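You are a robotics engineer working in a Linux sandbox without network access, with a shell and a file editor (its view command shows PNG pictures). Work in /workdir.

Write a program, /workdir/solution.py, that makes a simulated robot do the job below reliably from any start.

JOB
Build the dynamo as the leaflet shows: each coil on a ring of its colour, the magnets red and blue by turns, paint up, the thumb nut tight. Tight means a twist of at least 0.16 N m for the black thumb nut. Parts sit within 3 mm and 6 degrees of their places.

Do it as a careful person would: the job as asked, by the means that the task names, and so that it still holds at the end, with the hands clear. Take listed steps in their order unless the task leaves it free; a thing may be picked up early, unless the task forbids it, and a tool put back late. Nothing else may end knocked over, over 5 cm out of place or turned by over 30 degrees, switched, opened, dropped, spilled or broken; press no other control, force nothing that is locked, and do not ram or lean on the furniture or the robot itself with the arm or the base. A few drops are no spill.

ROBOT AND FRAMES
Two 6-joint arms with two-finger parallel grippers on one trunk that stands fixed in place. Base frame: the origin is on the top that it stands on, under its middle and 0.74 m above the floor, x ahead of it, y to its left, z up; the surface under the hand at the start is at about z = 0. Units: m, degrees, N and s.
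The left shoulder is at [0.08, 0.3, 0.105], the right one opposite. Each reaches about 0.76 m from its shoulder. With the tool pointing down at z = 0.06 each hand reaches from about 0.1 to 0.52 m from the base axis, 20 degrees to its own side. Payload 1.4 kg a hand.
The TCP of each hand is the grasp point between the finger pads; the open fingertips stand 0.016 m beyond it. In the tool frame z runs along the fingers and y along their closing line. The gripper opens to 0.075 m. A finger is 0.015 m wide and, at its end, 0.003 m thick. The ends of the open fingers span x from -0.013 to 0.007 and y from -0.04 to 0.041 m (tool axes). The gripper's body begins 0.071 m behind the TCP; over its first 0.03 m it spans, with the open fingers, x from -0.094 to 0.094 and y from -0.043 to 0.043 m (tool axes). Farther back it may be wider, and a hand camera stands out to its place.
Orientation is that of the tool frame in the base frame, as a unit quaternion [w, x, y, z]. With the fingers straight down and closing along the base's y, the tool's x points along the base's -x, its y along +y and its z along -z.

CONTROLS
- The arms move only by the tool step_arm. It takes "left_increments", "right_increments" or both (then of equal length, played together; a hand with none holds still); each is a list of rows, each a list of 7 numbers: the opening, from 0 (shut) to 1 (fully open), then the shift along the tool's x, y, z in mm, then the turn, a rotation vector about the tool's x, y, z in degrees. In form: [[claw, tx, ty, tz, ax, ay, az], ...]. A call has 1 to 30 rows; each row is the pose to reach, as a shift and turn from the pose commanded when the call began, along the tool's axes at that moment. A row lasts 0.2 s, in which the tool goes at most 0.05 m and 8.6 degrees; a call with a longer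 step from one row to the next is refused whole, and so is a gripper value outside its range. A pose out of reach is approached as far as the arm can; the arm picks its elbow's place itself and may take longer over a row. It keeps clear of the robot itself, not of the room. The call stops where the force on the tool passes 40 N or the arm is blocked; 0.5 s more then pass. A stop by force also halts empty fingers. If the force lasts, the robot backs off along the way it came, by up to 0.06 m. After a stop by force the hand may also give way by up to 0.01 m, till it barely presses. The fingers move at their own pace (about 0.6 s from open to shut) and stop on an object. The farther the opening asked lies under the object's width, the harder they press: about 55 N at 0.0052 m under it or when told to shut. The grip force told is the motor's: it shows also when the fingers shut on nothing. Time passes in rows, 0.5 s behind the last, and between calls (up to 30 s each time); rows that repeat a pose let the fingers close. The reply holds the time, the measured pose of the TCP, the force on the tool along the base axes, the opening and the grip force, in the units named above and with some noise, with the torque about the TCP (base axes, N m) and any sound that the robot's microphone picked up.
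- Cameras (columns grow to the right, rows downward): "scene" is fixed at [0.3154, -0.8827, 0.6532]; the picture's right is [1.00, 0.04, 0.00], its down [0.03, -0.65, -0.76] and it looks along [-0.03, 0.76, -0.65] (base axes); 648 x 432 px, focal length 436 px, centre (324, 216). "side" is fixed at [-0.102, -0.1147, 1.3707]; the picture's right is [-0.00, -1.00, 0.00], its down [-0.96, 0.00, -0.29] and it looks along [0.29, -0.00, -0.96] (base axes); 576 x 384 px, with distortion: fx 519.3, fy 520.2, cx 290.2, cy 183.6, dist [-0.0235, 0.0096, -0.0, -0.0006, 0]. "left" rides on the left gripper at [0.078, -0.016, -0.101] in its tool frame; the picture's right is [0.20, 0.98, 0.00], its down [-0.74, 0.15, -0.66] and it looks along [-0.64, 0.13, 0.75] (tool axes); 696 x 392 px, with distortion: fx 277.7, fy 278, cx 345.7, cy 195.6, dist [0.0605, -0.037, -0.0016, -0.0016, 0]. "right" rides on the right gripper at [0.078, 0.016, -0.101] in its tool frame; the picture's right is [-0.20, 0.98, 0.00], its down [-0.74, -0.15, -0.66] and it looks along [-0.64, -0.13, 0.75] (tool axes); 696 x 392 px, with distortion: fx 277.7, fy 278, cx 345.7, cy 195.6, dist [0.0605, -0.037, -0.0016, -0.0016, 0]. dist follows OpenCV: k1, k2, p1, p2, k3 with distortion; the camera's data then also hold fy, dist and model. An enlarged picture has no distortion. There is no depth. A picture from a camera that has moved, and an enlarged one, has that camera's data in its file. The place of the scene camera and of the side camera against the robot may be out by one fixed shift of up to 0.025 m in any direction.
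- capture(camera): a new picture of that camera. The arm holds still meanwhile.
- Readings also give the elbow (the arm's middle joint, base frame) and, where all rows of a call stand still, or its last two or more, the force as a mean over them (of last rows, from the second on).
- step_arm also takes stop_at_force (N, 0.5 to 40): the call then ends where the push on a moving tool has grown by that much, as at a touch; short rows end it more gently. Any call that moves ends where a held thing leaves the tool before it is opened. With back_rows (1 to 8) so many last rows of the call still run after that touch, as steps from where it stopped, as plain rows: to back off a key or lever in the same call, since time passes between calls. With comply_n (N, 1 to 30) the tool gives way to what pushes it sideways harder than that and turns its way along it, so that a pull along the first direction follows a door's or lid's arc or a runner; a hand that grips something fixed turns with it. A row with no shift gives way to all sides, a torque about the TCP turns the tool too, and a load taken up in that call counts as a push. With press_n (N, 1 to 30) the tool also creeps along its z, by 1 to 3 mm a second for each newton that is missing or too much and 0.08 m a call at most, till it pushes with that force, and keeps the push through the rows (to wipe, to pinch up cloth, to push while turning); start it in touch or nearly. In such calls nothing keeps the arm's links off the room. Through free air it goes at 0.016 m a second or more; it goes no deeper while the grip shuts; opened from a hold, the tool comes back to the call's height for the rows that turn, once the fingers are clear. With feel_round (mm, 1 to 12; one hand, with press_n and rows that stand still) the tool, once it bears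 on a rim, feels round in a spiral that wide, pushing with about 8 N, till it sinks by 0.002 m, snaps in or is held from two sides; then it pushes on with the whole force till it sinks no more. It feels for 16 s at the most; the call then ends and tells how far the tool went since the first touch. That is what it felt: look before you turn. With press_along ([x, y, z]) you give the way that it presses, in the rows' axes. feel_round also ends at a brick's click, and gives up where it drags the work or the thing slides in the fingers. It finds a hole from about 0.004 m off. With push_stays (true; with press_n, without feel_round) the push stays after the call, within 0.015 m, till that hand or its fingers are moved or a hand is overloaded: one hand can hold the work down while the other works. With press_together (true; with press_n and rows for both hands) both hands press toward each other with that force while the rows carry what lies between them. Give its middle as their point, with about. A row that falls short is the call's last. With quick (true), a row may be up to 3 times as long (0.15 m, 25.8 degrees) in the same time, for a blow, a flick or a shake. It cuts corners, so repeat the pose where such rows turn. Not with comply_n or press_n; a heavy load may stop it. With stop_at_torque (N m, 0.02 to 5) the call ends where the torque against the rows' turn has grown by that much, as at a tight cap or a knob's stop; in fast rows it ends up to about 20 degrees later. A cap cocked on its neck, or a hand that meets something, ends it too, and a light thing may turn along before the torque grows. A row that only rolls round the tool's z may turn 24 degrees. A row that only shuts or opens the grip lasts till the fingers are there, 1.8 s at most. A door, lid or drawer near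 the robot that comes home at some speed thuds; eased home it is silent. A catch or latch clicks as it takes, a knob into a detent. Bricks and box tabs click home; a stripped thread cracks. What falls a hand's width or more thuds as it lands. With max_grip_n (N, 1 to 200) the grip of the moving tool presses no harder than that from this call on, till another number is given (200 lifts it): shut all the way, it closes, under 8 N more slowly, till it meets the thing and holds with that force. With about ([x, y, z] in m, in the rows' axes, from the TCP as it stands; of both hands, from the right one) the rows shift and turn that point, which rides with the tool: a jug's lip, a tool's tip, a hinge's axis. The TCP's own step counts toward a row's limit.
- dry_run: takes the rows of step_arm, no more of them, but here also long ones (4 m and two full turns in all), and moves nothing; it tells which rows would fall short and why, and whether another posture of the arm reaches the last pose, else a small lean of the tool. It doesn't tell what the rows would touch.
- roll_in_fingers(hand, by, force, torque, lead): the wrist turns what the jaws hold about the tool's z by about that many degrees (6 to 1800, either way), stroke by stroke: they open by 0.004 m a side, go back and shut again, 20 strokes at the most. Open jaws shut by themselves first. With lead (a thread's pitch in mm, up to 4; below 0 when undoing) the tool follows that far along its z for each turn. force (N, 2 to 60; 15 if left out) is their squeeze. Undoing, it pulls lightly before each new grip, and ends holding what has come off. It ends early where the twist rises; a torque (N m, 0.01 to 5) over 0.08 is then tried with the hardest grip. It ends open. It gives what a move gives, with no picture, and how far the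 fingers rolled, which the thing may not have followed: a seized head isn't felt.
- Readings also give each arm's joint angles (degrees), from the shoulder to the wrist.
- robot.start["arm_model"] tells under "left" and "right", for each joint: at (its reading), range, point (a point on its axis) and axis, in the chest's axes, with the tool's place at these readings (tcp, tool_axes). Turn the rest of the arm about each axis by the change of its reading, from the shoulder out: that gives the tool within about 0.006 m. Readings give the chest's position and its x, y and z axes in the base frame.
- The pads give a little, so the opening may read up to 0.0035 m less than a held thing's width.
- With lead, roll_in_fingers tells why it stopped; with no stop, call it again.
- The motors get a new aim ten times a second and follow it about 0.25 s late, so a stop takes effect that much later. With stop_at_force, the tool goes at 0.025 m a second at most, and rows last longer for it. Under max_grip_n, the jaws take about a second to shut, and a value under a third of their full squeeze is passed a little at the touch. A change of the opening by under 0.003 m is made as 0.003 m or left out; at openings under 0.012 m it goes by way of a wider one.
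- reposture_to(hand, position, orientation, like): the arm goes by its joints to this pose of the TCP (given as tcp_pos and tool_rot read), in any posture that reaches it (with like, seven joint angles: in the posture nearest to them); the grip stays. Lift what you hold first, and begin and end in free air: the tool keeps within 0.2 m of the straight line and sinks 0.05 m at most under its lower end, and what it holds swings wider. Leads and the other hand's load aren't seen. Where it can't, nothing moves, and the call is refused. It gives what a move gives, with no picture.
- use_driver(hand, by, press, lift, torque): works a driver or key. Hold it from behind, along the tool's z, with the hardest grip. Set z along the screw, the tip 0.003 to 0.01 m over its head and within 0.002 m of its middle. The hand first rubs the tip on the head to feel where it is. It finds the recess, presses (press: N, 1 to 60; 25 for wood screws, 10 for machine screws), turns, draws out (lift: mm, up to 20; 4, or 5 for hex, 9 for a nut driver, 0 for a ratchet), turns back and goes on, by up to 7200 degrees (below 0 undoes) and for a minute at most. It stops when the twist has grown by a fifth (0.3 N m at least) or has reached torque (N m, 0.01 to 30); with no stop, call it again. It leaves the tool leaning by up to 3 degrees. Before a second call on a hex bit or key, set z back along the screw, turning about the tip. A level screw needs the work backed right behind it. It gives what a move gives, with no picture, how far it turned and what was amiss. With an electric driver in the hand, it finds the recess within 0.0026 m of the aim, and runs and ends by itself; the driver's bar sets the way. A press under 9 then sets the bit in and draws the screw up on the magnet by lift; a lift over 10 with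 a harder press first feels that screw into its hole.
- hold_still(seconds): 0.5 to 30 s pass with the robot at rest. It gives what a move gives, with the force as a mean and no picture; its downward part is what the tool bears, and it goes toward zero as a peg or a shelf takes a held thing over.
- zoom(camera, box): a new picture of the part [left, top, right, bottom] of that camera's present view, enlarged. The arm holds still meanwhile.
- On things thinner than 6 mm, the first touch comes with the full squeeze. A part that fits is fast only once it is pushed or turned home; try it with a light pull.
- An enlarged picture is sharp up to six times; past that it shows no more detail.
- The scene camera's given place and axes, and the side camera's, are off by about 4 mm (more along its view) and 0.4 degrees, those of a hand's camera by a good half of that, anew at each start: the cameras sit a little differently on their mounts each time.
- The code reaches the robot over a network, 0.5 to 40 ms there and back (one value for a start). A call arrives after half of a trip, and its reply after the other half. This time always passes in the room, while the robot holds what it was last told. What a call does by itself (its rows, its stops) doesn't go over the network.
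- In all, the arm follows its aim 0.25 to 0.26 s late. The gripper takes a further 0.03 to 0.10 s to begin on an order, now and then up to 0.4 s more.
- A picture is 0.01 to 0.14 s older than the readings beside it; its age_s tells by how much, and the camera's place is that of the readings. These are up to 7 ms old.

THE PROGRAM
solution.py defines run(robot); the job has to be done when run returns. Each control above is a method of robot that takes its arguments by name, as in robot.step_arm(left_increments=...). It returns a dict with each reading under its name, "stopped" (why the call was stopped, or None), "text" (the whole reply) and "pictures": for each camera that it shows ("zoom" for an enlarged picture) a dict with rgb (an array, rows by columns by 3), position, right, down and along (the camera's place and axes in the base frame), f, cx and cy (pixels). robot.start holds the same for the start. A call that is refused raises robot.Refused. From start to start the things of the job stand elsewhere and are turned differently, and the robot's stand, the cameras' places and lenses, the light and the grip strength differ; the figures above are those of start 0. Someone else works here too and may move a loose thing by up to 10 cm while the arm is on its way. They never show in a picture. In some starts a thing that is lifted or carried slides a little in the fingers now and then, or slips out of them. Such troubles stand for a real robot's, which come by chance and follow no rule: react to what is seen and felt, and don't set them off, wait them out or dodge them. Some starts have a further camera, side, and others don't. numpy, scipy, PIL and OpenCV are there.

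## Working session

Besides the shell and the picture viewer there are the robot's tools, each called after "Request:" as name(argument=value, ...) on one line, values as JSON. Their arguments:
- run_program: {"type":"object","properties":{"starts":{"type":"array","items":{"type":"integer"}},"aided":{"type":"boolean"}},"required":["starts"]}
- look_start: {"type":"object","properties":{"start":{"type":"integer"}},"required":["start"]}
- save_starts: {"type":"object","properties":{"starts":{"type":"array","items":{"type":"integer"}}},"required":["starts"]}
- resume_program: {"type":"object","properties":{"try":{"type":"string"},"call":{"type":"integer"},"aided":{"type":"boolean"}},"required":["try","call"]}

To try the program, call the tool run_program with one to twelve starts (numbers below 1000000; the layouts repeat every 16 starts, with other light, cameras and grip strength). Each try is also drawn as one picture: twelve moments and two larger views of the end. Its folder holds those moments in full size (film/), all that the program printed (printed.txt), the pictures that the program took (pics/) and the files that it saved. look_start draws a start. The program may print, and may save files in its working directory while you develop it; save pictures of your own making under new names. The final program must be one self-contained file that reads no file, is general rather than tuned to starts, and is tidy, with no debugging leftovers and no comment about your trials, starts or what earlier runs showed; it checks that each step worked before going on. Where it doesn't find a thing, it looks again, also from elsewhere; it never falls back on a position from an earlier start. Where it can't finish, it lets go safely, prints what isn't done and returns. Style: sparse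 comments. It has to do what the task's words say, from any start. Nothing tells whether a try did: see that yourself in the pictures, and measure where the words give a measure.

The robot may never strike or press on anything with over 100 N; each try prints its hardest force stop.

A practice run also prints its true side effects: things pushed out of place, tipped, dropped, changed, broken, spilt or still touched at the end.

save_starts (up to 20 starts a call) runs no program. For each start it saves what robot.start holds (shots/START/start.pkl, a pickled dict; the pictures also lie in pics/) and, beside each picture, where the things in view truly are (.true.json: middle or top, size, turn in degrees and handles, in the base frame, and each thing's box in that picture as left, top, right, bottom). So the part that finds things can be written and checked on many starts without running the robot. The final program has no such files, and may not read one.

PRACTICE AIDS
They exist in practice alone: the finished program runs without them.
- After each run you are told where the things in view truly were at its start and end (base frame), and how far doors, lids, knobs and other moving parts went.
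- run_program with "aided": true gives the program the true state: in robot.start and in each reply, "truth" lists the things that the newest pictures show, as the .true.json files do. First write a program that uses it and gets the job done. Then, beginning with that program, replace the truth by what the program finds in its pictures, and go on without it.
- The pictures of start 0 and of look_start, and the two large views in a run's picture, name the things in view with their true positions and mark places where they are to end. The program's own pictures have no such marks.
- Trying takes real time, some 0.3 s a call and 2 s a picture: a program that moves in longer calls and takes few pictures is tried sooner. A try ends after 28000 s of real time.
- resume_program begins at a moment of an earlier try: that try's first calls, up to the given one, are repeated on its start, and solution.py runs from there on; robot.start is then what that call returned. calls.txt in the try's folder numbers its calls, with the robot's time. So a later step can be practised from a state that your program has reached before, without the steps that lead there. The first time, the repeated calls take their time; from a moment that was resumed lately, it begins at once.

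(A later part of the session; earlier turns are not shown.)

Request:
run_program(starts=[49,50,51,52,53,54,56,57,59,60,61,62], aided=true)

```text
start 49: the program ran to its end; ended at 1304 s after 872 calls; force stops 0; side effects: none; picture: runs/017_start49/film.png
truly, at the start (base frame, m): yellow coil middle [0.415, 0.022, 0.009], turned 95.0 degrees; green coil middle [0.076, -0.08, 0.009], turned -87.0 degrees; white coil middle [0.286, -0.057, 0.009], turned 102.0 degrees; yellow coil middle [0.307, 0.146, 0.009], turned 68.0 degrees; green coil middle [0.379, 0.158, 0.009], turned 134.0 degrees; white coil middle [0.157, -0.062, 0.009], turned 100.0 degrees; brass shaft sleeve middle [0.21, 0.005, 0.012], turned 74.0 degrees; rotor bearing middle [0.503, 0.092, 0.005], turned 106.0 degrees; magnet rotor middle [0.402, -0.419, 0.013], turned 22.0 degrees; rotor bearing middle [0.478, 0.022, 0.005], turned 3.0 degrees; red rotor magnet middle [0.179, -0.283, 0.008], turned -132.0 degrees; blue rotor magnet middle [0.152, -0.367, 0.008], turned -174.0 degrees; red rotor magnet middle [0.205, -0.432, 0.008], turned -122.0 degrees; blue rotor magnet middle [0.246, -0.517, 0.008], turned 40.0 degrees; black thumb nut middle [0.269, -0.449, 0.008], turned -79.0 degrees; stator plate middle [0.303, -0.21, 0.037], turned -90.0 degrees
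truly, at the end (base frame, m): yellow coil middle [0.276, -0.162, 0.021], turned 14.0 degrees; green coil middle [0.358, -0.21, 0.021], turned -117.0 degrees; white coil middle [0.33, -0.163, 0.021], turned 46.0 degrees; yellow coil middle [0.33, -0.257, 0.021], turned 138.0 degrees; green coil middle [0.248, -0.21, 0.021], turned 78.0 degrees; white coil middle [0.275, -0.257, 0.021], turned 44.0 degrees; brass shaft sleeve middle [0.303, -0.21, 0.024], turned -57.0 degrees; rotor bearing middle [0.303, -0.21, 0.059], turned 162.0 degrees; magnet rotor middle [0.302, -0.21, 0.049], turned 45.0 degrees; rotor bearing middle [0.303, -0.21, 0.04], turned 6.0 degrees; red rotor magnet middle [0.357, -0.209, 0.048], turned -95.0 degrees; blue rotor magnet middle [0.302, -0.155, 0.048], turned -58.0 degrees; red rotor magnet middle [0.247, -0.211, 0.048], turned -55.0 degrees; blue rotor magnet middle [0.303, -0.264, 0.048], turned 99.0 degrees; black thumb nut middle [0.303, -0.21, 0.072], turned -174.0 degrees; stator plate middle [0.303, -0.21, 0.037], turned -90.0 degrees
*white|white slipped out of the fin|yellow is not where it was.|*sleeve|sleeve slipped out of the fi|Trying again: there is no wa|*rotor|rotor slipped out of the fin|*bearing|bearing slipped out of the f|nut does not get tight.|The dynamo is built.

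start 50: the program ran to its end; ended at 653 s after 398 calls; force stops 0; side effects: none; picture: runs/017_start50/film.png
truly, at the start (base frame, m): yellow coil middle [0.306, 0.261, 0.009], turned -94.0 degrees; green coil middle [0.128, 0.127, 0.009], turned -74.0 degrees; white coil middle [0.344, 0.176, 0.009], turned -111.0 degrees; yellow coil middle [0.33, 0.395, 0.009], turned 99.0 degrees; green coil middle [0.208, 0.392, 0.009], turned -68.0 degrees; white coil middle [0.199, 0.251, 0.009], turned 13.0 degrees; brass shaft sleeve middle [0.285, 0.199, 0.012], turned 160.0 degrees; rotor bearing middle [0.418, 0.202, 0.005], turned 69.0 degrees; magnet rotor middle [0.357, -0.144, 0.013], turned -172.0 degrees; rotor bearing middle [0.428, 0.325, 0.005], turned -172.0 degrees; red rotor magnet middle [0.077, 0.018, 0.008], turned -24.0 degrees; blue rotor magnet middle [0.039, -0.154, 0.008], turned 140.0 degrees; red rotor magnet middle [0.141, -0.165, 0.008], turned 174.0 degrees; blue rotor magnet middle [0.224, -0.232, 0.008], turned -154.0 degrees; black thumb nut middle [0.364, -0.319, 0.008], turned 155.0 degrees; dynamo leaflet middle [0.566, 0.132, 0.133], turned -90.0 degrees
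truly, at the end (base frame, m): yellow coil middle [0.226, 0.088, 0.021], turned 153.0 degrees; green coil middle [0.308, 0.04, 0.021], turned -53.0 degrees; white coil middle [0.28, 0.087, 0.021], turned -22.0 degrees; yellow coil middle [0.281, -0.007, 0.021], turned 85.0 degrees; green coil middle [0.199, 0.04, 0.021], turned -95.0 degrees; white coil middle [0.226, -0.007, 0.021], turned -41.0 degrees; brass shaft sleeve middle [0.262, 0.054, 0.024], turned 148.0 degrees; rotor bearing middle [0.418, 0.202, 0.005], turned 69.0 degrees; magnet rotor middle [0.357, -0.144, 0.013], turned -172.0 degrees; rotor bearing middle [0.428, 0.325, 0.005], turned -172.0 degrees; red rotor magnet middle [0.077, 0.018, 0.008], turned -24.0 degrees; blue rotor magnet middle [0.039, -0.154, 0.008], turned 140.0 degrees; red rotor magnet middle [0.141, -0.165, 0.008], turned 174.0 degrees; blue rotor magnet middle [0.224, -0.232, 0.008], turned -154.0 degrees; black thumb nut middle [0.364, -0.319, 0.008], turned 155.0 degrees; stator plate middle [0.253, 0.04, 0.037], turned -90.0 degrees
*yellow|yellow slipped out of the fi|*green|green slipped out of the fin|*sleeve|sleeve slipped out of the fi|Not finished, as the sleeve

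start 51: the program ran to its end; ended at 1342 s after 931 calls; force stops 0; side effects: none; picture: runs/017_start51/film.png
truly, at the start (base frame, m): yellow coil middle [0.433, 0.118, 0.009], turned -109.0 degrees; green coil middle [0.256, 0.087, 0.009], turned -14.0 degrees; white coil middle [0.466, 0.017, 0.009], turned -63.0 degrees; yellow coil middle [0.117, 0.141, 0.009], turned 3.0 degrees; green coil middle [0.33, 0.063, 0.009], turned -94.0 degrees; white coil middle [0.171, -0.03, 0.009], turned -149.0 degrees; brass shaft sleeve middle [0.402, 0.206, 0.012], turned 147.0 degrees; rotor bearing middle [0.464, 0.18, 0.005], turned -40.0 degrees; magnet rotor middle [0.393, -0.375, 0.013], turned 176.0 degrees; rotor bearing middle [0.322, 0.141, 0.005], turned 51.0 degrees; red rotor magnet middle [0.162, -0.106, 0.008], turned -74.0 degrees; blue rotor magnet middle [0.263, -0.276, 0.008], turned -80.0 degrees; red rotor magnet middle [0.061, -0.153, 0.008], turned 38.0 degrees; blue rotor magnet middle [0.192, -0.423, 0.008], turned -165.0 degrees; black thumb nut middle [0.441, -0.5, 0.008], turned -18.0 degrees; stator plate middle [0.303, -0.11, 0.037], turned -90.0 degrees
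truly, at the end (base frame, m): yellow coil middle [0.276, -0.062, 0.021], turned -130.0 degrees; green coil middle [0.249, -0.11, 0.021], turned -32.0 degrees; white coil middle [0.276, -0.157, 0.021], turned -93.0 degrees; yellow coil middle [0.33, -0.157, 0.021], turned -11.0 degrees; green coil middle [0.358, -0.109, 0.021], turned -55.0 degrees; white coil middle [0.33, -0.063, 0.021], turned -134.0 degrees; brass shaft sleeve middle [0.303, -0.109, 0.024], turned 147.0 degrees; rotor bearing middle [0.303, -0.11, 0.059], turned 41.0 degrees; magnet rotor middle [0.303, -0.11, 0.049], turned -137.0 degrees; rotor bearing middle [0.303, -0.11, 0.04], turned 3.0 degrees; red rotor magnet middle [0.358, -0.112, 0.048], turned -106.0 degrees; blue rotor magnet middle [0.304, -0.056, 0.048], turned -46.0 degrees; red rotor magnet middle [0.248, -0.108, 0.048], turned -9.0 degrees; blue rotor magnet middle [0.301, -0.165, 0.048], turned -51.0 degrees; black thumb nut middle [0.303, -0.11, 0.071], turned -164.0 degrees; stator plate middle [0.303, -0.11, 0.037], turned -90.0 degrees
*sleeve|sleeve slipped out of the fi|bearing has tilted in the fi|*bearing|bearing slipped out of the f|*blue|blue slipped out of the fing|*nut|nut slipped out of the finge|nut does not get tight.|nut does not get tight.|nut does not get tight.|nut does not get tight.|nut does not get tight.|nut does not get tight.|nut does not get tight.|Not finished, as the nut cou

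start 52: the program ran to its end; ended at 2858 s after 1621 calls; force stops 0; side effects: none; picture: runs/017_start52/film.png
truly, at the start (base frame, m): yellow coil middle [0.319, 0.317, 0.009], turned -89.0 degrees; green coil middle [0.174, 0.134, 0.009], turned -94.0 degrees; white coil middle [0.448, 0.179, 0.009], turned 55.0 degrees; yellow coil middle [0.222, 0.365, 0.009], turned 63.0 degrees; green coil middle [0.403, 0.378, 0.009], turned -98.0 degrees; white coil middle [0.24, 0.268, 0.009], turned 51.0 degrees; rotor bearing middle [0.58, 0.365, 0.005], turned 88.0 degrees; magnet rotor middle [0.392, -0.103, 0.013], turned -97.0 degrees; rotor bearing middle [0.444, 0.035, 0.005], turned -175.0 degrees; red rotor magnet middle [0.134, 0.008, 0.008], turned -71.0 degrees; blue rotor magnet middle [0.275, -0.159, 0.008], turned -19.0 degrees; red rotor magnet middle [0.194, -0.091, 0.008], turned -16.0 degrees; blue rotor magnet middle [0.238, -0.258, 0.008], turned 150.0 degrees; black thumb nut middle [0.31, -0.351, 0.008], turned 8.0 degrees; stator plate middle [0.303, 0.09, 0.037], turned -90.0 degrees; dynamo leaflet middle [0.617, 0.066, 0.133], turned -89.0 degrees
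truly, at the end (base frame, m): yellow coil middle [0.387, 0.016, 0.021], turned 98.0 degrees; green coil middle [0.294, -0.004, 0.021], turned 147.0 degrees; white coil middle [0.346, -0.021, 0.021], turned -95.0 degrees; yellow coil middle [0.282, 0.049, 0.021], turned -86.0 degrees; green coil middle [0.375, 0.069, 0.021], turned 79.0 degrees; white coil middle [0.323, 0.086, 0.021], turned -119.0 degrees; rotor bearing middle [0.335, 0.033, 0.059], turned -89.0 degrees; magnet rotor middle [0.335, 0.032, 0.049], turned -89.0 degrees; rotor bearing middle [0.335, 0.033, 0.04], turned 79.0 degrees; red rotor magnet middle [0.297, -0.007, 0.048], turned -150.0 degrees; blue rotor magnet middle [0.375, -0.006, 0.048], turned -76.0 degrees; red rotor magnet middle [0.373, 0.071, 0.048], turned -106.0 degrees; blue rotor magnet middle [0.296, 0.071, 0.048], turned 78.0 degrees; black thumb nut middle [0.335, 0.033, 0.072], turned -119.0 degrees; stator plate middle [0.335, 0.033, 0.037], turned 132.0 degrees; stripped gear middle [0.158, -0.62, 0.013], turned -90.0 degrees
*green|green slipped out of the fin|white slipped out of the fin|left arm did not get through|*bearing|bearing slipped out of the f|*rotor|rotor slipped out of the fin|bearing slipped out of the f|nut does not get tight.|nut does not get tight.|nut does not get tight.|nut does not get tight.|nut does not get tight.|nut does not get tight.|nut does not get tight.|The dynamo is built.

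start 53: the program ran to its end; ended at 961 s after 1755 calls; force stops 0; side effects: none; picture: runs/017_start53/film.png
truly, at the start (base frame, m): yellow coil middle [0.369, 0.324, 0.009], turned -140.0 degrees; green coil middle [0.122, 0.148, 0.009], turned -160.0 degrees; white coil middle [0.405, 0.258, 0.009], turned -104.0 degrees; yellow coil middle [0.192, 0.44, 0.009], turned 118.0 degrees; green coil middle [0.342, 0.392, 0.009], turned 162.0 degrees; white coil middle [0.179, 0.326, 0.009], turned -134.0 degrees; brass shaft sleeve middle [0.526, 0.369, 0.012], turned -125.0 degrees; rotor bearing middle [0.455, 0.168, 0.005], turned 63.0 degrees; magnet rotor middle [0.378, -0.149, 0.013], turned -91.0 degrees; rotor bearing middle [0.395, 0.476, 0.005], turned 73.0 degrees; red rotor magnet middle [0.205, -0.025, 0.008], turned -79.0 degrees; blue rotor magnet middle [0.188, -0.134, 0.008], turned -56.0 degrees; red rotor magnet middle [0.101, -0.026, 0.008], turned -41.0 degrees; blue rotor magnet middle [0.117, -0.222, 0.008], turned 117.0 degrees; black thumb nut middle [0.256, -0.26, 0.008], turned -91.0 degrees; stator plate middle [0.303, 0.09, 0.037], turned -90.0 degrees
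truly, at the end (base frame, m): green coil middle [0.357, 0.09, 0.021], turned -136.0 degrees; yellow coil middle [0.331, 0.043, 0.021], turned 30.0 degrees; green coil middle [0.249, 0.09, 0.021], turned 95.0 degrees; white coil middle [0.276, 0.043, 0.021], turned 62.0 degrees; brass shaft sleeve middle [0.303, 0.09, 0.024], turned 116.0 degrees; rotor bearing middle [0.303, 0.09, 0.04], turned 80.0 degrees; magnet rotor middle [0.303, 0.09, 0.049], turned 51.0 degrees; rotor bearing middle [0.303, 0.09, 0.059], turned 0.0 degrees; red rotor magnet middle [0.357, 0.097, 0.048], turned -48.0 degrees; blue rotor magnet middle [0.297, 0.146, 0.048], turned 23.0 degrees; red rotor magnet middle [0.249, 0.084, 0.048], turned 21.0 degrees; blue rotor magnet middle [0.309, 0.035, 0.048], turned -142.0 degrees; black thumb nut middle [0.303, 0.09, 0.072], turned -114.0 degrees; stator plate middle [0.303, 0.09, 0.037], turned -90.0 degrees; stripped gear middle [0.158, -0.62, 0.013], turned -90.0 degrees; dynamo leaflet middle [0.611, 0.091, 0.133], turned -91.0 degrees
*white|white slipped out of the fin|yellow slipped out of the fi|Trying again: there is no wa|blue is not where it was.|blue is out of reach.|blue is out of reach.|blue is out of reach.|*blue|blue slipped out of the fing|The dynamo is built.

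start 54: the program ran to its end; ended at 929 s after 631 calls; force stops 0; side effects: none; picture: runs/017_start54/film.png
truly, at the start (base frame, m): yellow coil middle [0.362, 0.138, 0.009], turned -156.0 degrees; green coil middle [0.3, 0.117, 0.009], turned -69.0 degrees; white coil middle [0.432, 0.192, 0.009], turned -55.0 degrees; yellow coil middle [0.35, 0.296, 0.009], turned -28.0 degrees; green coil middle [0.332, 0.22, 0.009], turned 175.0 degrees; white coil middle [0.21, 0.163, 0.009], turned 65.0 degrees; brass shaft sleeve middle [0.465, 0.0, 0.012], turned 116.0 degrees; rotor bearing middle [0.497, 0.332, 0.005], turned 99.0 degrees; magnet rotor middle [0.418, -0.241, 0.013], turned -91.0 degrees; rotor bearing middle [0.283, 0.342, 0.005], turned 26.0 degrees; red rotor magnet middle [0.121, -0.041, 0.008], turned -83.0 degrees; blue rotor magnet middle [0.279, -0.152, 0.008], turned -60.0 degrees; red rotor magnet middle [0.213, -0.206, 0.008], turned 44.0 degrees; blue rotor magnet middle [0.259, -0.358, 0.008], turned 123.0 degrees; black thumb nut middle [0.333, -0.359, 0.008], turned 107.0 degrees; stator plate middle [0.303, -0.01, 0.037], turned -90.0 degrees
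truly, at the end (base frame, m): yellow coil middle [0.276, 0.038, 0.021], turned -171.0 degrees; green coil middle [0.358, -0.01, 0.021], turned -82.0 degrees; white coil middle [0.276, -0.058, 0.021], turned -99.0 degrees; yellow coil middle [0.331, -0.057, 0.021], turned -81.0 degrees; green coil middle [0.249, -0.01, 0.021], turned 122.0 degrees; white coil middle [0.331, 0.038, 0.021], turned 173.0 degrees; brass shaft sleeve middle [0.303, -0.01, 0.024], turned -86.0 degrees; rotor bearing middle [0.303, -0.01, 0.059], turned 10.0 degrees; magnet rotor middle [0.303, -0.01, 0.049], turned -50.0 degrees; rotor bearing middle [0.303, -0.01, 0.04], turned -37.0 degrees; red rotor magnet middle [0.26, -0.033, 0.048], turned -82.0 degrees; blue rotor magnet middle [0.279, -0.152, 0.008], turned -60.0 degrees; red rotor magnet middle [0.357, -0.014, 0.048], turned 56.0 degrees; blue rotor magnet middle [0.259, -0.358, 0.008], turned 123.0 degrees; black thumb nut middle [0.333, -0.359, 0.008], turned 107.0 degrees; stator plate middle [0.303, -0.01, 0.037], turned -90.0 degrees
yellow is not where it was.|sleeve slipped out of the fi|sleeve slipped out of the fi|*bearing|bearing slipped out of the f|*red|red slipped out of the finge|Not finished, as the red was

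start 56: the program ran to its end; ended at 2382 s after 1401 calls; force stops 0; side effects: none; picture: runs/017_start56/film.png
truly, at the start (base frame, m): yellow coil middle [0.366, 0.239, 0.009], turned -44.0 degrees; green coil middle [0.284, 0.132, 0.009], turned -121.0 degrees; white coil middle [0.442, 0.048, 0.009], turned -144.0 degrees; yellow coil middle [0.189, 0.374, 0.009], turned 57.0 degrees; green coil middle [0.508, 0.189, 0.009], turned 82.0 degrees; white coil middle [0.157, 0.199, 0.009], turned -29.0 degrees; brass shaft sleeve middle [0.418, 0.315, 0.012], turned -7.0 degrees; rotor bearing middle [0.428, 0.377, 0.005], turned 38.0 degrees; magnet rotor middle [0.405, -0.231, 0.013], turned -97.0 degrees; rotor bearing middle [0.098, 0.047, 0.005], turned -139.0 degrees; red rotor magnet middle [0.138, -0.07, 0.008], turned -94.0 degrees; blue rotor magnet middle [0.051, -0.1, 0.008], turned -94.0 degrees; red rotor magnet middle [0.217, -0.135, 0.008], turned -146.0 degrees; blue rotor magnet middle [0.34, -0.412, 0.008], turned 66.0 degrees; black thumb nut middle [0.404, -0.381, 0.008], turned -77.0 degrees; dynamo leaflet middle [0.605, -0.077, 0.133], turned -90.0 degrees
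truly, at the end (base frame, m): yellow coil middle [0.28, 0.04, 0.021], turned -90.0 degrees; green coil middle [0.357, -0.015, 0.021], turned 137.0 degrees; white coil middle [0.271, -0.054, 0.021], turned -140.0 degrees; yellow coil middle [0.326, -0.059, 0.021], turned 6.0 degrees; green coil middle [0.249, -0.004, 0.021], turned -140.0 degrees; white coil middle [0.335, 0.035, 0.021], turned 142.0 degrees; brass shaft sleeve middle [0.303, -0.009, 0.024], turned -67.0 degrees; rotor bearing middle [0.303, -0.009, 0.059], turned -96.0 degrees; magnet rotor middle [0.303, -0.009, 0.049], turned -17.0 degrees; rotor bearing middle [0.303, -0.009, 0.04], turned -2.0 degrees; red rotor magnet middle [0.254, -0.035, 0.048], turned -120.0 degrees; blue rotor magnet middle [0.278, 0.04, 0.048], turned -61.0 degrees; red rotor magnet middle [0.351, 0.016, 0.048], turned -152.0 degrees; blue rotor magnet middle [0.328, -0.058, 0.048], turned 177.0 degrees; black thumb nut middle [0.303, -0.01, 0.072], turned 133.0 degrees; stator plate middle [0.303, -0.01, 0.037], turned -96.0 degrees
*green|green slipped out of the fin|green slipped out of the fin|green slipped out of the fin|white slipped out of the fin|white does not go in.|*white|white slipped out of the fin|*bearing|bearing slipped out of the f|*rotor|rotor slipped out of the fin|bearing has tilted in the fi|nut does not get tight.|The dynamo is built.

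start 57: the program ran to its end; ended at 737 s after 530 calls; force stops 0; side effects: none; picture: runs/017_start57/film.png
truly, at the start (base frame, m): yellow coil middle [0.374, 0.13, 0.009], turned -70.0 degrees; green coil middle [0.245, 0.02, 0.009], turned -94.0 degrees; white coil middle [0.304, 0.054, 0.009], turned 16.0 degrees; yellow coil middle [0.138, 0.249, 0.009], turned -123.0 degrees; green coil middle [0.275, 0.127, 0.009], turned -147.0 degrees; white coil middle [0.195, 0.149, 0.009], turned 163.0 degrees; brass shaft sleeve middle [0.401, 0.028, 0.012], turned -180.0 degrees; rotor bearing middle [0.118, 0.017, 0.005], turned -9.0 degrees; magnet rotor middle [0.364, -0.291, 0.013], turned -94.0 degrees; rotor bearing middle [0.387, -0.08, 0.005], turned -55.0 degrees; red rotor magnet middle [0.054, -0.155, 0.008], turned 122.0 degrees; blue rotor magnet middle [0.153, -0.407, 0.008], turned 55.0 degrees; red rotor magnet middle [0.211, -0.353, 0.008], turned 44.0 degrees; blue rotor magnet middle [0.34, -0.425, 0.008], turned -46.0 degrees; black thumb nut middle [0.418, -0.525, 0.008], turned 41.0 degrees; dynamo leaflet middle [0.57, -0.114, 0.133], turned -89.0 degrees
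truly, at the end (base frame, m): 
white is not where it was.|*green|green slipped out of the fin|*white|white slipped out of the fin|*sleeve|sleeve slipped out of the fi|Not finished, as the sleeve

start 59: the program ran to its end; ended at 3191 s after 1815 calls; force stops 0; side effects: none; picture: runs/017_start59/film.png
truly, at the start (base frame, m): yellow coil middle [0.453, 0.087, 0.009], turned 58.0 degrees; green coil middle [0.136, 0.069, 0.009], turned 89.0 degrees; white coil middle [0.323, 0.072, 0.009], turned -161.0 degrees; yellow coil middle [0.121, 0.141, 0.009], turned -166.0 degrees; green coil middle [0.346, 0.245, 0.009], turned 159.0 degrees; white coil middle [0.228, 0.14, 0.009], turned 165.0 degrees; brass shaft sleeve middle [0.519, 0.213, 0.012], turned 70.0 degrees; rotor bearing middle [0.447, -0.072, 0.005], turned -132.0 degrees; magnet rotor middle [0.406, -0.3, 0.013], turned -88.0 degrees; rotor bearing middle [0.22, 0.212, 0.005], turned -37.0 degrees; red rotor magnet middle [0.234, -0.266, 0.008], turned 113.0 degrees; blue rotor magnet middle [0.278, -0.399, 0.008], turned 5.0 degrees; red rotor magnet middle [0.27, -0.318, 0.008], turned -56.0 degrees; blue rotor magnet middle [0.185, -0.391, 0.008], turned 88.0 degrees; black thumb nut middle [0.242, -0.469, 0.008], turned -70.0 degrees; stator plate middle [0.303, -0.11, 0.037], turned -90.0 degrees
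truly, at the end (base frame, m): yellow coil middle [0.281, -0.06, 0.021], turned 145.0 degrees; green coil middle [0.357, -0.115, 0.021], turned 76.0 degrees; white coil middle [0.335, -0.065, 0.021], turned -167.0 degrees; yellow coil middle [0.325, -0.16, 0.021], turned -175.0 degrees; green coil middle [0.249, -0.104, 0.021], turned 99.0 degrees; white coil middle [0.271, -0.153, 0.021], turned 133.0 degrees; brass shaft sleeve middle [0.303, -0.109, 0.024], turned -125.0 degrees; rotor bearing middle [0.303, -0.109, 0.04], turned -145.0 degrees; magnet rotor middle [0.302, -0.109, 0.049], turned -56.0 degrees; rotor bearing middle [0.303, -0.109, 0.059], turned -116.0 degrees; red rotor magnet middle [0.356, -0.119, 0.048], turned 132.0 degrees; blue rotor magnet middle [0.313, -0.055, 0.048], turned 67.0 degrees; red rotor magnet middle [0.249, -0.099, 0.048], turned -13.0 degrees; blue rotor magnet middle [0.292, -0.163, 0.048], turned 135.0 degrees; black thumb nut middle [0.303, -0.109, 0.072], turned -122.0 degrees; stator plate middle [0.303, -0.109, 0.037], turned -96.0 degrees
*white|white slipped out of the fin|white is not where it was.|*yellow|yellow slipped out of the fi|sleeve slipped out of the fi|*bearing|bearing slipped out of the f|red slipped out of the finge|nut does not get tight.|nut does not get tight.|nut does not get tight.|nut does not get tight.|nut does not get tight.|nut does not get tight.|nut does not get tight.|nut does not get tight.|Not finished, as the nut cou

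start 60: the program ran to its end; ended at 828 s after 478 calls; force stops 0; side effects: none; picture: runs/017_start60/film.png
truly, at the start (base frame, m): yellow coil middle [0.43, 0.087, 0.009], turned -97.0 degrees; green coil middle [0.178, -0.05, 0.009], turned -170.0 degrees; white coil middle [0.35, 0.033, 0.009], turned 155.0 degrees; yellow coil middle [0.142, 0.187, 0.009], turned 112.0 degrees; green coil middle [0.425, 0.019, 0.009], turned 141.0 degrees; white coil middle [0.188, 0.026, 0.009], turned -129.0 degrees; brass shaft sleeve middle [0.38, 0.16, 0.012], turned -32.0 degrees; rotor bearing middle [0.446, -0.102, 0.005], turned 62.0 degrees; magnet rotor middle [0.385, -0.33, 0.013], turned -88.0 degrees; rotor bearing middle [0.371, 0.096, 0.005], turned -174.0 degrees; red rotor magnet middle [0.223, -0.228, 0.008], turned -135.0 degrees; blue rotor magnet middle [0.154, -0.238, 0.008], turned -178.0 degrees; red rotor magnet middle [0.268, -0.342, 0.008], turned -90.0 degrees; blue rotor magnet middle [0.194, -0.354, 0.008], turned -171.0 degrees; black thumb nut middle [0.508, -0.483, 0.008], turned -2.0 degrees; stator plate middle [0.303, -0.11, 0.037], turned -90.0 degrees
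truly, at the end (base frame, m): yellow coil middle [0.276, -0.063, 0.021], turned -67.0 degrees; green coil middle [0.358, -0.109, 0.021], turned -13.0 degrees; white coil middle [0.33, -0.062, 0.021], turned -173.0 degrees; yellow coil middle [0.331, -0.157, 0.021], turned 53.0 degrees; green coil middle [0.249, -0.11, 0.021], turned 117.0 degrees; white coil middle [0.275, -0.157, 0.021], turned -164.0 degrees; brass shaft sleeve middle [0.29, -0.101, 0.021], turned -42.0 degrees; rotor bearing middle [0.446, -0.102, 0.005], turned 62.0 degrees; magnet rotor middle [0.385, -0.33, 0.013], turned -88.0 degrees; rotor bearing middle [0.371, 0.096, 0.005], turned -174.0 degrees; red rotor magnet middle [0.223, -0.228, 0.008], turned -135.0 degrees; blue rotor magnet middle [0.154, -0.238, 0.008], turned -178.0 degrees; red rotor magnet middle [0.268, -0.342, 0.008], turned -90.0 degrees; blue rotor magnet middle [0.194, -0.354, 0.008], turned -171.0 degrees; black thumb nut middle [0.508, -0.483, 0.008], turned -2.0 degrees; stator plate middle [0.303, -0.11, 0.037], turned -90.0 degrees
*green|green slipped out of the fin|green is not where it was.|green is not where it was.|green is not where it was.|sleeve is not where it was.|*sleeve|sleeve slipped out of the fi|Trying again: there is no wa|Trying again: there is no wa|Not finished, as the sleeve

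start 61: the program ran to its end; ended at 1115 s after 698 calls; force stops 0; side effects: none; picture: runs/017_start61/film.png
truly, at the start (base frame, m): yellow coil middle [0.323, 0.141, 0.009], turned -77.0 degrees; green coil middle [0.15, 0.222, 0.009], turned 138.0 degrees; white coil middle [0.372, 0.199, 0.009], turned 0.0 degrees; yellow coil middle [0.296, 0.4, 0.009], turned -47.0 degrees; green coil middle [0.437, 0.172, 0.009], turned 83.0 degrees; white coil middle [0.285, 0.254, 0.009], turned -95.0 degrees; brass shaft sleeve middle [0.265, 0.153, 0.012], turned 135.0 degrees; rotor bearing middle [0.471, 0.075, 0.005], turned 75.0 degrees; magnet rotor middle [0.406, -0.268, 0.013], turned 71.0 degrees; rotor bearing middle [0.369, 0.315, 0.005], turned 64.0 degrees; red rotor magnet middle [0.219, -0.125, 0.008], turned -82.0 degrees; blue rotor magnet middle [0.24, -0.234, 0.008], turned -48.0 degrees; red rotor magnet middle [0.165, -0.181, 0.008], turned 114.0 degrees; blue rotor magnet middle [0.187, -0.293, 0.008], turned 169.0 degrees; black thumb nut middle [0.371, -0.414, 0.008], turned -158.0 degrees; dynamo leaflet middle [0.609, 0.061, 0.133], turned -88.0 degrees
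truly, at the end (base frame, m): yellow coil middle [0.276, 0.038, 0.021], turned -96.0 degrees; green coil middle [0.249, -0.01, 0.021], turned 119.0 degrees; white coil middle [0.33, 0.038, 0.021], turned 84.0 degrees; yellow coil middle [0.331, -0.057, 0.021], turned -65.0 degrees; green coil middle [0.357, -0.01, 0.021], turned 56.0 degrees; white coil middle [0.276, -0.057, 0.021], turned -143.0 degrees; brass shaft sleeve middle [0.303, -0.01, 0.024], turned 10.0 degrees; rotor bearing middle [0.342, 0.014, 0.035], turned 93.0 degrees; magnet rotor middle [0.302, -0.01, 0.049], turned 170.0 degrees; rotor bearing middle [0.303, -0.01, 0.041], turned 9.0 degrees; red rotor magnet middle [0.219, -0.125, 0.008], turned -82.0 degrees; blue rotor magnet middle [0.24, -0.234, 0.008], turned -48.0 degrees; red rotor magnet middle [0.165, -0.181, 0.008], turned 114.0 degrees; blue rotor magnet middle [0.187, -0.293, 0.008], turned 169.0 degrees; black thumb nut middle [0.371, -0.414, 0.008], turned -158.0 degrees; stator plate middle [0.303, -0.01, 0.037], turned -90.0 degrees
sleeve is not where it was.|*sleeve|sleeve slipped out of the fi|*bearing|bearing slipped out of the f|*rotor|rotor slipped out of the fin|Not finished, as the rotor w

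start 62: the program ran to its end; ended at 588 s after 364 calls; force stops 0; side effects: none; picture: runs/017_start62/film.png
truly, at the start (base frame, m): yellow coil middle [0.363, 0.17, 0.009], turned 83.0 degrees; green coil middle [0.234, 0.146, 0.009], turned -101.0 degrees; white coil middle [0.444, 0.137, 0.009], turned 117.0 degrees; yellow coil middle [0.313, 0.381, 0.009], turned -36.0 degrees; green coil middle [0.461, 0.252, 0.009], turned -172.0 degrees; white coil middle [0.235, 0.216, 0.009], turned -119.0 degrees; brass shaft sleeve middle [0.145, 0.018, 0.012], turned -37.0 degrees; rotor bearing middle [0.549, 0.372, 0.005], turned 173.0 degrees; magnet rotor middle [0.417, -0.19, 0.013], turned -93.0 degrees; rotor bearing middle [0.217, 0.373, 0.005], turned 176.0 degrees; red rotor magnet middle [0.25, -0.141, 0.008], turned -140.0 degrees; blue rotor magnet middle [0.047, -0.158, 0.008], turned 120.0 degrees; red rotor magnet middle [0.154, -0.197, 0.008], turned 175.0 degrees; blue rotor magnet middle [0.335, -0.403, 0.008], turned -112.0 degrees; black thumb nut middle [0.345, -0.349, 0.008], turned 161.0 degrees; stator plate middle [0.303, -0.01, 0.037], turned -90.0 degrees
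truly, at the end (base frame, m): yellow coil middle [0.275, 0.037, 0.021], turned 62.0 degrees; green coil middle [0.358, -0.01, 0.021], turned -86.0 degrees; white coil middle [0.331, 0.038, 0.021], turned -158.0 degrees; yellow coil middle [0.329, -0.002, 0.029], turned -77.0 degrees; green coil middle [0.248, -0.01, 0.021], turned -127.0 degrees; white coil middle [0.276, -0.057, 0.021], turned -154.0 degrees; brass shaft sleeve middle [0.145, 0.018, 0.012], turned -37.0 degrees; rotor bearing middle [0.549, 0.372, 0.005], turned 173.0 degrees; magnet rotor middle [0.417, -0.19, 0.013], turned -93.0 degrees; rotor bearing middle [0.217, 0.373, 0.005], turned 176.0 degrees; red rotor magnet middle [0.25, -0.141, 0.008], turned -140.0 degrees; blue rotor magnet middle [0.047, -0.158, 0.008], turned 120.0 degrees; red rotor magnet middle [0.154, -0.197, 0.008], turned 175.0 degrees; blue rotor magnet middle [0.335, -0.403, 0.008], turned -112.0 degrees; black thumb nut middle [0.345, -0.349, 0.008], turned 161.0 degrees; stator plate middle [0.303, -0.01, 0.037], turned -90.0 degrees
*green|green slipped out of the fin|yellow slipped out of the fi|*yellow|yellow slipped out of the fi|Not finished, as the yellow
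```

```bash
cd /workdir; for n in 49 51 52 53 56 59; do echo "== $n"; grep -hE "stop_at_torque': 0.45|CURVE nut|<< see_in_seat.*nut" runs/017_start$n/log.txt | sed 's/  */ /g; s/(right hand): the//; s/(left hand): the//' | cut -c1-175 | head -12; done
```

```text
== 49
[572] << see_in_seat right nut seat(rotor,[ 0. 0. 28.]) = [0. 0. 8.5] tilt [0. 0.] yaw 0.0 fit([ 304.59 -210.31 36.29] tilt [-0.02 -0.12] yaw 0.6 q 0.87/0.87 n 480)
[590] step r 30 [ 0. 0.2 0.18 -1.84 -0.11 -0.24 42.34] {'stop_at_torque': 0.45} -> [ 300.2 -207.6 87. ] F [ 4.6 1. -0.3] w 30.4 T [-0.06 0.11 0.08] t 766.8 
[602] step r 30 [ 0. -2.31 1.03 -1.76 -0.11 -0.33 42.06] {'stop_at_torque': 0.45} -> [ 298.1 -207.5 86.2] F [ 1.1 -1.4 1. ] w 30.4 T [ 0.22 -0.04 0.05] t 789.4 
[614] step r 30 [ 0. -0.02 0.64 -1.29 0.12 -0.33 42.23] {'stop_at_torque': 0.45} -> [ 300.5 -208.5 87. ] F [ 1.3 0.6 -1.9] w 30.4 T [ 0.04 -0.02 0.05] t 816.0 
[650] step r 29 [ 0. -0.08 0.47 -1.66 0.19 -0.47 41.52] {'stop_at_torque': 0.45} -> [ 300.2 -208.6 86.1] F [3.2 1.8 1.1] w 30.1 T [0.06 0.21 0.07] t 894.8 
[668] step r 30 [ 0. 0.62 0.58 -1.25 0.24 -0.24 42.01] {'stop_at_torque': 0.45} -> [ 300.9 -208.7 86.7] F [ 4. 1. -0.9] w 30.4 T [0.04 0.15 0.05] t 932.5 
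[692] step r 29 [ 0. -0.15 0.21 -1.31 0.22 -0.71 41.43] {'stop_at_torque': 0.45} -> [ 301.3 -209.1 86. ] F [3.2 2.8 1.5] w 30.7 T [-0.15 -0.03 0.39] t 983.4 
[710] step r 29 [ 0. 0.62 0.28 -1.71 0.22 -0.51 41.77] {'stop_at_torque': 0.45} -> [ 301.6 -208.7 86.9] F [-0.6 0.7 0.4] w 30.7 T [ 0.17 -0.02 0.37] t 1017.0 
[740] step r 30 [ 0. 0.69 0.22 -1.46 -0.17 -0.18 42.43] {'stop_at_torque': 0.45} -> [ 301.4 -208.7 86.9] F [-0.3 0.7 -1.2] w 30.7 T [-0.09 -0.07 0.44] t 1089.4 
[746] step r 30 [ 0. -0.31 0.13 -1.55 -0.18 -0.21 42.1 ] {'stop_at_torque': 0.45} -> [ 301.8 -208.6 86.8] F [ 1.1 -0.3 -0.3] w 30.7 T [ 0.05 -0.03 0.42] t 1101.8 
[752] step r 30 [ 0. 0.16 0.41 -1.26 -0.08 -0.18 42.18] {'stop_at_torque': 0.45} -> [ 301.3 -209.1 86.4] F [ 0.8 0.4 -0.6] w 30.7 T [ 0.06 -0.07 0.43] t 1113.6 
[758] step r 30 [ 0. -0.2 0.54 -1.32 -0.33 -0.28 42.22] {'stop_at_torque': 0.45} -> [ 302. -208.5 86.6] F [-1.6 0.8 0.1] w 30.7 T [-0.08 -0.05 0.39] t 1125.3 
== 51
[500] << see_in_seat right nut seat(rotor,[ 0. 0. 28.]) fit([ 306.35 -105.94 36.7 ] tilt [ 0.44 -0.2 ] yaw 3.9 q 0.95/0.95 n 512)
[523] << see_in_seat right nut seat(rotor,[ 0. 0. 28.]) = [-0. -0. -3.75] tilt [0. 0.] yaw 0.0 fit([ 308.2 -106.16 36.46] tilt [ 0.23 -0.46] yaw 3.8 q 0.93/0.93 n 472)
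[529] step r 30 [ 0. -1.39 0.05 0.33 -0.05 0.1 42.61] {'stop_at_torque': 0.45} -> [ 302.2 -112.8 87. ] F [2.1 2.1 2. ] w 30.6 T [-0.03 -0.01 0.03] t 619.8 
[535] step r 30 [ 0. -2.3 0.64 -0.03 -0.15 0.03 42.43] {'stop_at_torque': 0.45} -> [ 302.4 -112.9 87.9] F [-3.1 -1.3 -1.2] w 30.6 T [0.05 0. 0.05] t 631.1 
[541] step r 30 [ 0. -2.35 -0.29 0.31 -0.14 0.06 42.12] {'stop_at_torque': 0.45} -> [ 301.8 -112.4 87. ] F [-1.8 -0.5 0.4] w 29.8 T [ 0.01 -0.01 0.06] t 642.9 
[547] step r 30 [ 0. -1.88 0.49 0.38 -0.15 0.06 42.17] {'stop_at_torque': 0.45} -> [ 302.2 -112.5 86.6] F [2.2 1.2 1. ] w 30.8 T [ 0.05 -0.02 0.02] t 654.7 
[553] step r 29 [ 0. -1.91 0.39 0.53 -0.14 0.06 41.92] {'stop_at_torque': 0.45} -> [ 302.2 -112.8 87. ] F [1.3 1.7 2. ] w 30.4 T [0. 0.01 0.04] t 666.3 
[559] step r 30 [ 0. -1.48 0.68 1.04 -0.16 0.16 42.02] {'stop_at_torque': 0.45} -> [ 302.3 -112.7 86.4] F [2.8 2.7 2.3] w 30.0 T [-0.02 0.01 0.01] t 678.0 
[565] step r 30 [ 0. -1.46 0.46 0.76 -0.16 0.13 42.1 ] {'stop_at_torque': 0.45} -> [ 302.1 -113.1 86.6] F [-0.3 0.5 0.6] w 30.8 T [ 0.01 -0.05 0.05] t 689.3 
[571] step r 30 [ 0. -1.6 0.06 0.14 -0.25 -0.1 42.23] {'stop_at_torque': 0.45} -> [ 302.3 -112.6 87.2] F [2.2 1.9 0.4] w 30.2 T [0. 0.02 0.03] t 700.5 
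[579] << see_in_seat right nut seat(rotor,[ 0. 0. 28.]) = [-0. -0. -4.] tilt [0. 0.] yaw 0.0 fit([ 307.2 -107.36 36.01] tilt [ 0.19 -0.24] yaw 4.1 q 0.92/0.92 n 522)
[585] step r 29 [ 0. -3.03 0.11 0.91 -0.23 -0.48 41.81] {'stop_at_torque': 0.45} -> [ 302.2 -114.1 87.2] F [0.9 0.8 4.4] w 30.2 T [-0.04 -0.06 0.1 ] t 719.9 
== 52
[535] << see_in_seat left nut seat(rotor,[ 0. 0. 28.]) = [ 0. 0. 11.] tilt [0. 0.] yaw 0.0 fit([313.99 83.84 36.36] tilt [-0.03 0.24] yaw -18.1 q 0.85/0.85 n 482)
[547] step l 29 [ 0. -1.32 0.27 0.42 -0.08 0.02 41.97] {'stop_at_torque': 0.45} -> [308. 96.9 87. ] F [ 4.3 -2.4 3.5] w 30.7 T [-0.04 0.4 0.08] t 693.5 
[571] step l 30 [ 0. -1.38 0.73 -0.37 -0.25 -0.13 42.19] {'stop_at_torque': 0.45} -> [307.5 97. 86.6] F [ 1.5 0.2 -0.7] w 30.7 T [-0.07 0.11 0.09] t 745.2 
[583] step l 29 [ 0. -0.8 1.09 -0.22 -0.17 -0.02 41.86] {'stop_at_torque': 0.45} -> [307.8 96.6 86.6] F [ 2. -0.2 -0.8] w 30.1 T [-0.15 0.07 0.05] t 767.2 
[595] step l 29 [ 0. -1.21 0.93 -0.27 -0.34 -0.03 41.91] {'stop_at_torque': 0.45} -> [307.6 96.6 86.6] F [ 3.3 -1.1 2.5] w 30.7 T [-0.1 0.11 0.04] t 787.7 
[607] step l 29 [ 0. -2.33 0.55 -0.08 -0.13 -0.14 41.8 ] {'stop_at_torque': 0.45} -> [307.5 97.5 86.6] F [ 6.3 -2.5 2.5] w 30.1 T [-0.14 0.5 0.09] t 808.1 
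[625] step l 30 [ 0. -2.65 1.18 0.41 -0.32 0.06 42.1 ] {'stop_at_torque': 0.45} -> [307.8 98.3 87.6] F [ 1.2 -1.9 0.1] w 30.7 T [ 0. -0.23 0.05] t 845.6 
[655] step l 30 [ 0. -1.07 0.66 -0.27 -0.17 0.09 42.21] {'stop_at_torque': 0.45} -> [308.4 96.9 86.9] F [-0.7 -1.1 -0.7] w 30.4 T [ 0.07 -0.32 0.06] t 924.6 
[673] step l 29 [ 0. -1.26 1.13 0.74 -0.3 0.13 41.86] {'stop_at_torque': 0.45} -> [307.9 96.8 87.2] F [0.3 1.4 1.2] w 30.7 T [-0.14 -0.01 0.05] t 963.0 
[727] step l 29 [ 0. -1.54 0.78 -0.52 -0.27 -0.03 41.88] {'stop_at_torque': 0.45} -> [305.9 98.5 87.5] F [ 4.2 -1.4 0.6] w 30.7 T [0.01 0.18 0.61] t 1091.1 
[751] step l 29 [ 0. -1.49 1.12 0.05 -0.14 0.08 41.71] {'stop_at_torque': 0.45} -> [309.6 93.3 86.8] F [ 3.5 -1.7 3.9] w 30.7 T [-0.09 0.02 0.67] t 1139.8 
[757] step l 30 [ 0. -1.9 0.92 0.08 -0.47 -0.19 42.28] {'stop_at_torque': 0.45} -> [310. 93. 86.9] F [-1.6 2.9 -0.5] w 30.7 T [-0.13 -0.01 0.67] t 1151.2 
== 53
[1603] << see_in_seat left nut seat(rotor,[ 0. 0. 28.]) = [0. 0. 8.5] tilt [0. 0.] yaw 0.0 fit([297.12 87.47 37.1 ] tilt [-0.27 0.16] yaw 6.3 q 0.89/0.89 n 449)
[1621] step l 30 [ 0. -0.49 -0.49 -1.62 0.13 -0.39 42.21] {'stop_at_torque': 0.45} -> [300.4 84.9 86.5] F [ 2.7 -2.8 -1. ] w 30.4 T [0.02 0.07 0.09] t 701.3 
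[1651] step l 30 [ 0. -0.38 -0.64 -0.14 0.09 0.04 42.28] {'stop_at_torque': 0.45} -> [300.4 84.7 87.9] F [-2.1 4.2 -0.5] w 31.2 T [-0.31 0.06 0.04] t 773.2 
[1663] step l 30 [ 0. 0.16 -0.35 -0.56 0.25 0.12 42.03] {'stop_at_torque': 0.45} -> [301.1 84.9 87.1] F [0. 0.7 0.3] w 30.4 T [-0.06 -0.15 0.01] t 798.8 stopped in row 28  tor
[1667] << see_in_seat left nut seat(rotor,[ 0. 0. 28.]) = [0. 0. 4.5] tilt [0. 0.] yaw 0.0 fit([295.38 88.63 36.22] tilt [-0.01 -0.02] yaw 6.4 q 0.92/0.92 n 487)
[1679] step l 29 [ 0. -0.55 -0.66 -0.36 0.32 -0.19 41.85] {'stop_at_torque': 0.45} -> [300.4 84. 86.3] F [ 2.8 -1.4 1.4] w 30.8 T [0.03 0.09 0.08] t 824.1 
[1691] step l 30 [ 0. -0.24 -0.37 -0.69 0.07 -0.23 42.38] {'stop_at_torque': 0.45} -> [300.6 84.6 87.1] F [-2.4 3.1 0.3] w 30.0 T [-0.02 -0.05 0.04] t 853.0 
[1721] step l 30 [ 0. 0.32 -0.3 -0.4 0.15 -0.12 42.36] {'stop_at_torque': 0.45} -> [300.3 83.6 87.1] F [-0.9 1.6 0.5] w 30.8 T [-0.07 0.1 0.02] t 924.7 stopped in row 12  torq
[1725] << see_in_seat left nut seat(rotor,[ 0. 0. 28.]) = [0. 0. 1.] tilt [0. 0.] yaw 0.0 fit([295.15 88.57 36.31] tilt [0.02 0.02] yaw 6.2 q 0.91/0.91 n 454)
[1752] CURVE nut undo 0.1:-0.14 1.2:-0.28 3.2:-0.28 4.9:-0.29 7.2:-0.30 9.3:-0.29 11.5:-0.24 13.6:-0.24 15.6:-0.22 17.9:-0.21 19.9:-0.17 22.4:-0.20 24.0:-0.14 26.7:-0.09 28.6:
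== 56
[1041] << see_in_seat right nut seat(rotor,[ 0. 0. 28.]) = [0. 0. 9.75] tilt [0. 0.] yaw 0.0 fit([293.21 -14.74 35.69] tilt [-0.57 0.29] yaw 31.9 q 0.87/0.87 n 478)
[1083] step r 30 [ 0. 0.46 -0.41 -0.7 0.24 -0.21 42.24] {'stop_at_torque': 0.45} -> [296.2 -2.4 88.8] F [-3.3 -4.2 -5.7] w 30.2 T [ 0.17 -0.07 0.05] t 1754.9 
[1107] step r 30 [ 0. 0.61 -0.75 -1.21 -0.21 -0.04 42.02] {'stop_at_torque': 0.45} -> [295.8 -3.2 87.3] F [ 1.8 3.2 -1.7] w 30.5 T [-0.02 0.1 0.06] t 1808.9 
[1137] step r 30 [ 0. -0.94 -0.58 -1.41 0.07 -0.41 42.32] {'stop_at_torque': 0.45} -> [298.4 -1.9 88. ] F [3. 3.2 1.2] w 30.0 T [-0.16 0.01 0.61] t 1876.3 
[1191] step r 30 [ 0. -0.3 0.48 -1.33 0.04 -0.03 42.19] {'stop_at_torque': 0.45} -> [298. -1.6 89.8] F [ 1.9 0.6 -3.3] w 30.0 T [0.1 0.11 0.48] t 2006.0 
[1197] step r 30 [ 0. 1.29 -0.42 0.31 0.24 0.2 42.1 ] {'stop_at_torque': 0.45} -> [298. -2.1 88.9] F [-2.6 -0.8 0.1] w 30.0 T [ 0.02 -0.12 0.53] t 2017.0 
[1203] step r 30 [ 0. -1.25 -0.31 -0.42 -0.01 -0.21 42.4 ] {'stop_at_torque': 0.45} -> [297.8 -1.5 89.1] F [-2.3 -4.1 0.3] w 30.0 T [0.16 0.02 0.46] t 2028.7 
[1209] step r 30 [ 0. 0.44 0.74 0.45 0.14 0.21 42.21] {'stop_at_torque': 0.45} -> [298.2 -2.1 89.5] F [-0.2 0.3 2.3] w 30.0 T [-0.05 -0.13 0.53] t 2039.9 
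[1215] step r 30 [ 0. 0.04 -0.61 0.13 0.12 0.24 42.14] {'stop_at_torque': 0.45} -> [298. -1.8 89. ] F [-1.9 -1.7 -0.4] w 30.0 T [ 0.04 -0.05 0.49] t 2051.1 
[1221] step r 30 [ 0. 0.27 0.04 -0.29 0.07 -0.02 42.14] {'stop_at_torque': 0.45} -> [298.3 -1.3 89.2] F [5.5 4.4 3.9] w 30.0 T [-0.06 0.07 0.5 ] t 2062.8 
[1227] step r 29 [ 0. -0.02 -0.88 -0.2 -0.05 -0.04 41.88] {'stop_at_torque': 0.45} -> [298.2 -1.6 89.5] F [3.9 2.7 3.7] w 30.0 T [-0.04 -0.02 0.5 ] t 2073.8 
[1233] step r 30 [ 0. 0.69 -0.52 -0.3 0.09 -0.16 42.13] {'stop_at_torque': 0.45} -> [298. -1.9 89.8] F [ 0.5 0.2 -0.3] w 30.0 T [0. 0.01 0.47] t 2085.0 
== 59
[535] << see_in_seat right nut seat(rotor,[ 0. 0. 28.]) = [0. 0. 9.] tilt [0. 0.] yaw 0.0 fit([ 322.08 -109.05 36.17] tilt [ 0.06 -0.06] yaw -5.7 q 0.94/0.94 n 512)
[547] step r 29 [ 0. 0.02 1.72 -0.4 -0.55 -0.69 41.81] {'stop_at_torque': 0.45} -> [ 303.5 -117.2 87.3] F [1.8 1.1 0.3] w 30.9 T [0.16 0.19 0.02] t 659.3 
[565] step r 30 [ 0. 0.77 2.96 0.58 -0.56 0.21 42.31] {'stop_at_torque': 0.45} -> [ 304. -117.3 88.3] F [-1.1 -1.2 0. ] w 30.3 T [ 0.03 -0.03 -0.02] t 700.7 
[577] step r 30 [ 0. 1.25 2.95 0.68 -0.7 0.34 42.15] {'stop_at_torque': 0.45} -> [ 305.1 -117.3 88.3] F [3.7 1.1 2.8] w 30.3 T [-0.09 0.04 0.07] t 729.6 
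[589] step r 30 [ 0. 1.65 3.35 0.39 -0.33 -0.19 41.98] {'stop_at_torque': 0.45} -> [ 305.4 -117.1 88.2] F [3. 0.9 1.9] w 30.6 T [0.2 0.02 0.05] t 750.4 
[601] step r 30 [ 0. 0.59 3.3 1.07 -0.52 0.12 42.64] {'stop_at_torque': 0.45} -> [ 304.9 -117.5 88.5] F [-1. 1. 2.1] w 30.0 T [-0.15 -0.15 0.05] t 773.5 
[619] step r 29 [ 0. 0.67 2.41 0.41 -0.28 -0.09 41.71] {'stop_at_torque': 0.45} -> [ 305. -117.9 88. ] F [-1. 3. 0.] w 30.3 T [-0.31 -0.12 0.08] t 808.7 
[637] step r 29 [ 0. 0.14 2.99 -1. -0.12 -0.3 41.71] {'stop_at_torque': 0.45} -> [ 304.3 -117.9 87.2] F [ 0.8 2.2 -3.4] w 30.6 T [-0.04 -0.04 0.1 ] t 847.2 
[649] step r 30 [ 0. 0.81 2.78 0.06 -0.69 0.12 42.32] {'stop_at_torque': 0.45} -> [ 304.8 -117.4 88.1] F [ 3.2 1.3 -0.2] w 30.6 T [-0.15 0. 0.04] t 873.5 
[685] step r 30 [ 0. 2.56 2.71 -0.02 -0.55 0.12 42.04] {'stop_at_torque': 0.45} -> [ 308. -117.8 87.5] F [2.8 3.9 1.6] w 30.0 T [-0.15 0.02 0.55] t 954.0 
[733] step r 30 [ 0. 1.85 2.52 0.3 -0.57 -0.13 42.2 ] {'stop_at_torque': 0.45} -> [ 307.5 -117.2 87.8] F [-2.1 -1.8 0.3] w 30.0 T [0.07 0. 0.46] t 1061.0 
[739] step r 30 [ 0. 0.61 2.76 0.92 -0.48 -0.04 42.27] {'stop_at_torque': 0.45} -> [ 307.7 -116.9 87.8] F [3.2 1.3 4.9] w 30.0 T [ 0.02 -0.02 0.5 ] t 1072.3 
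```

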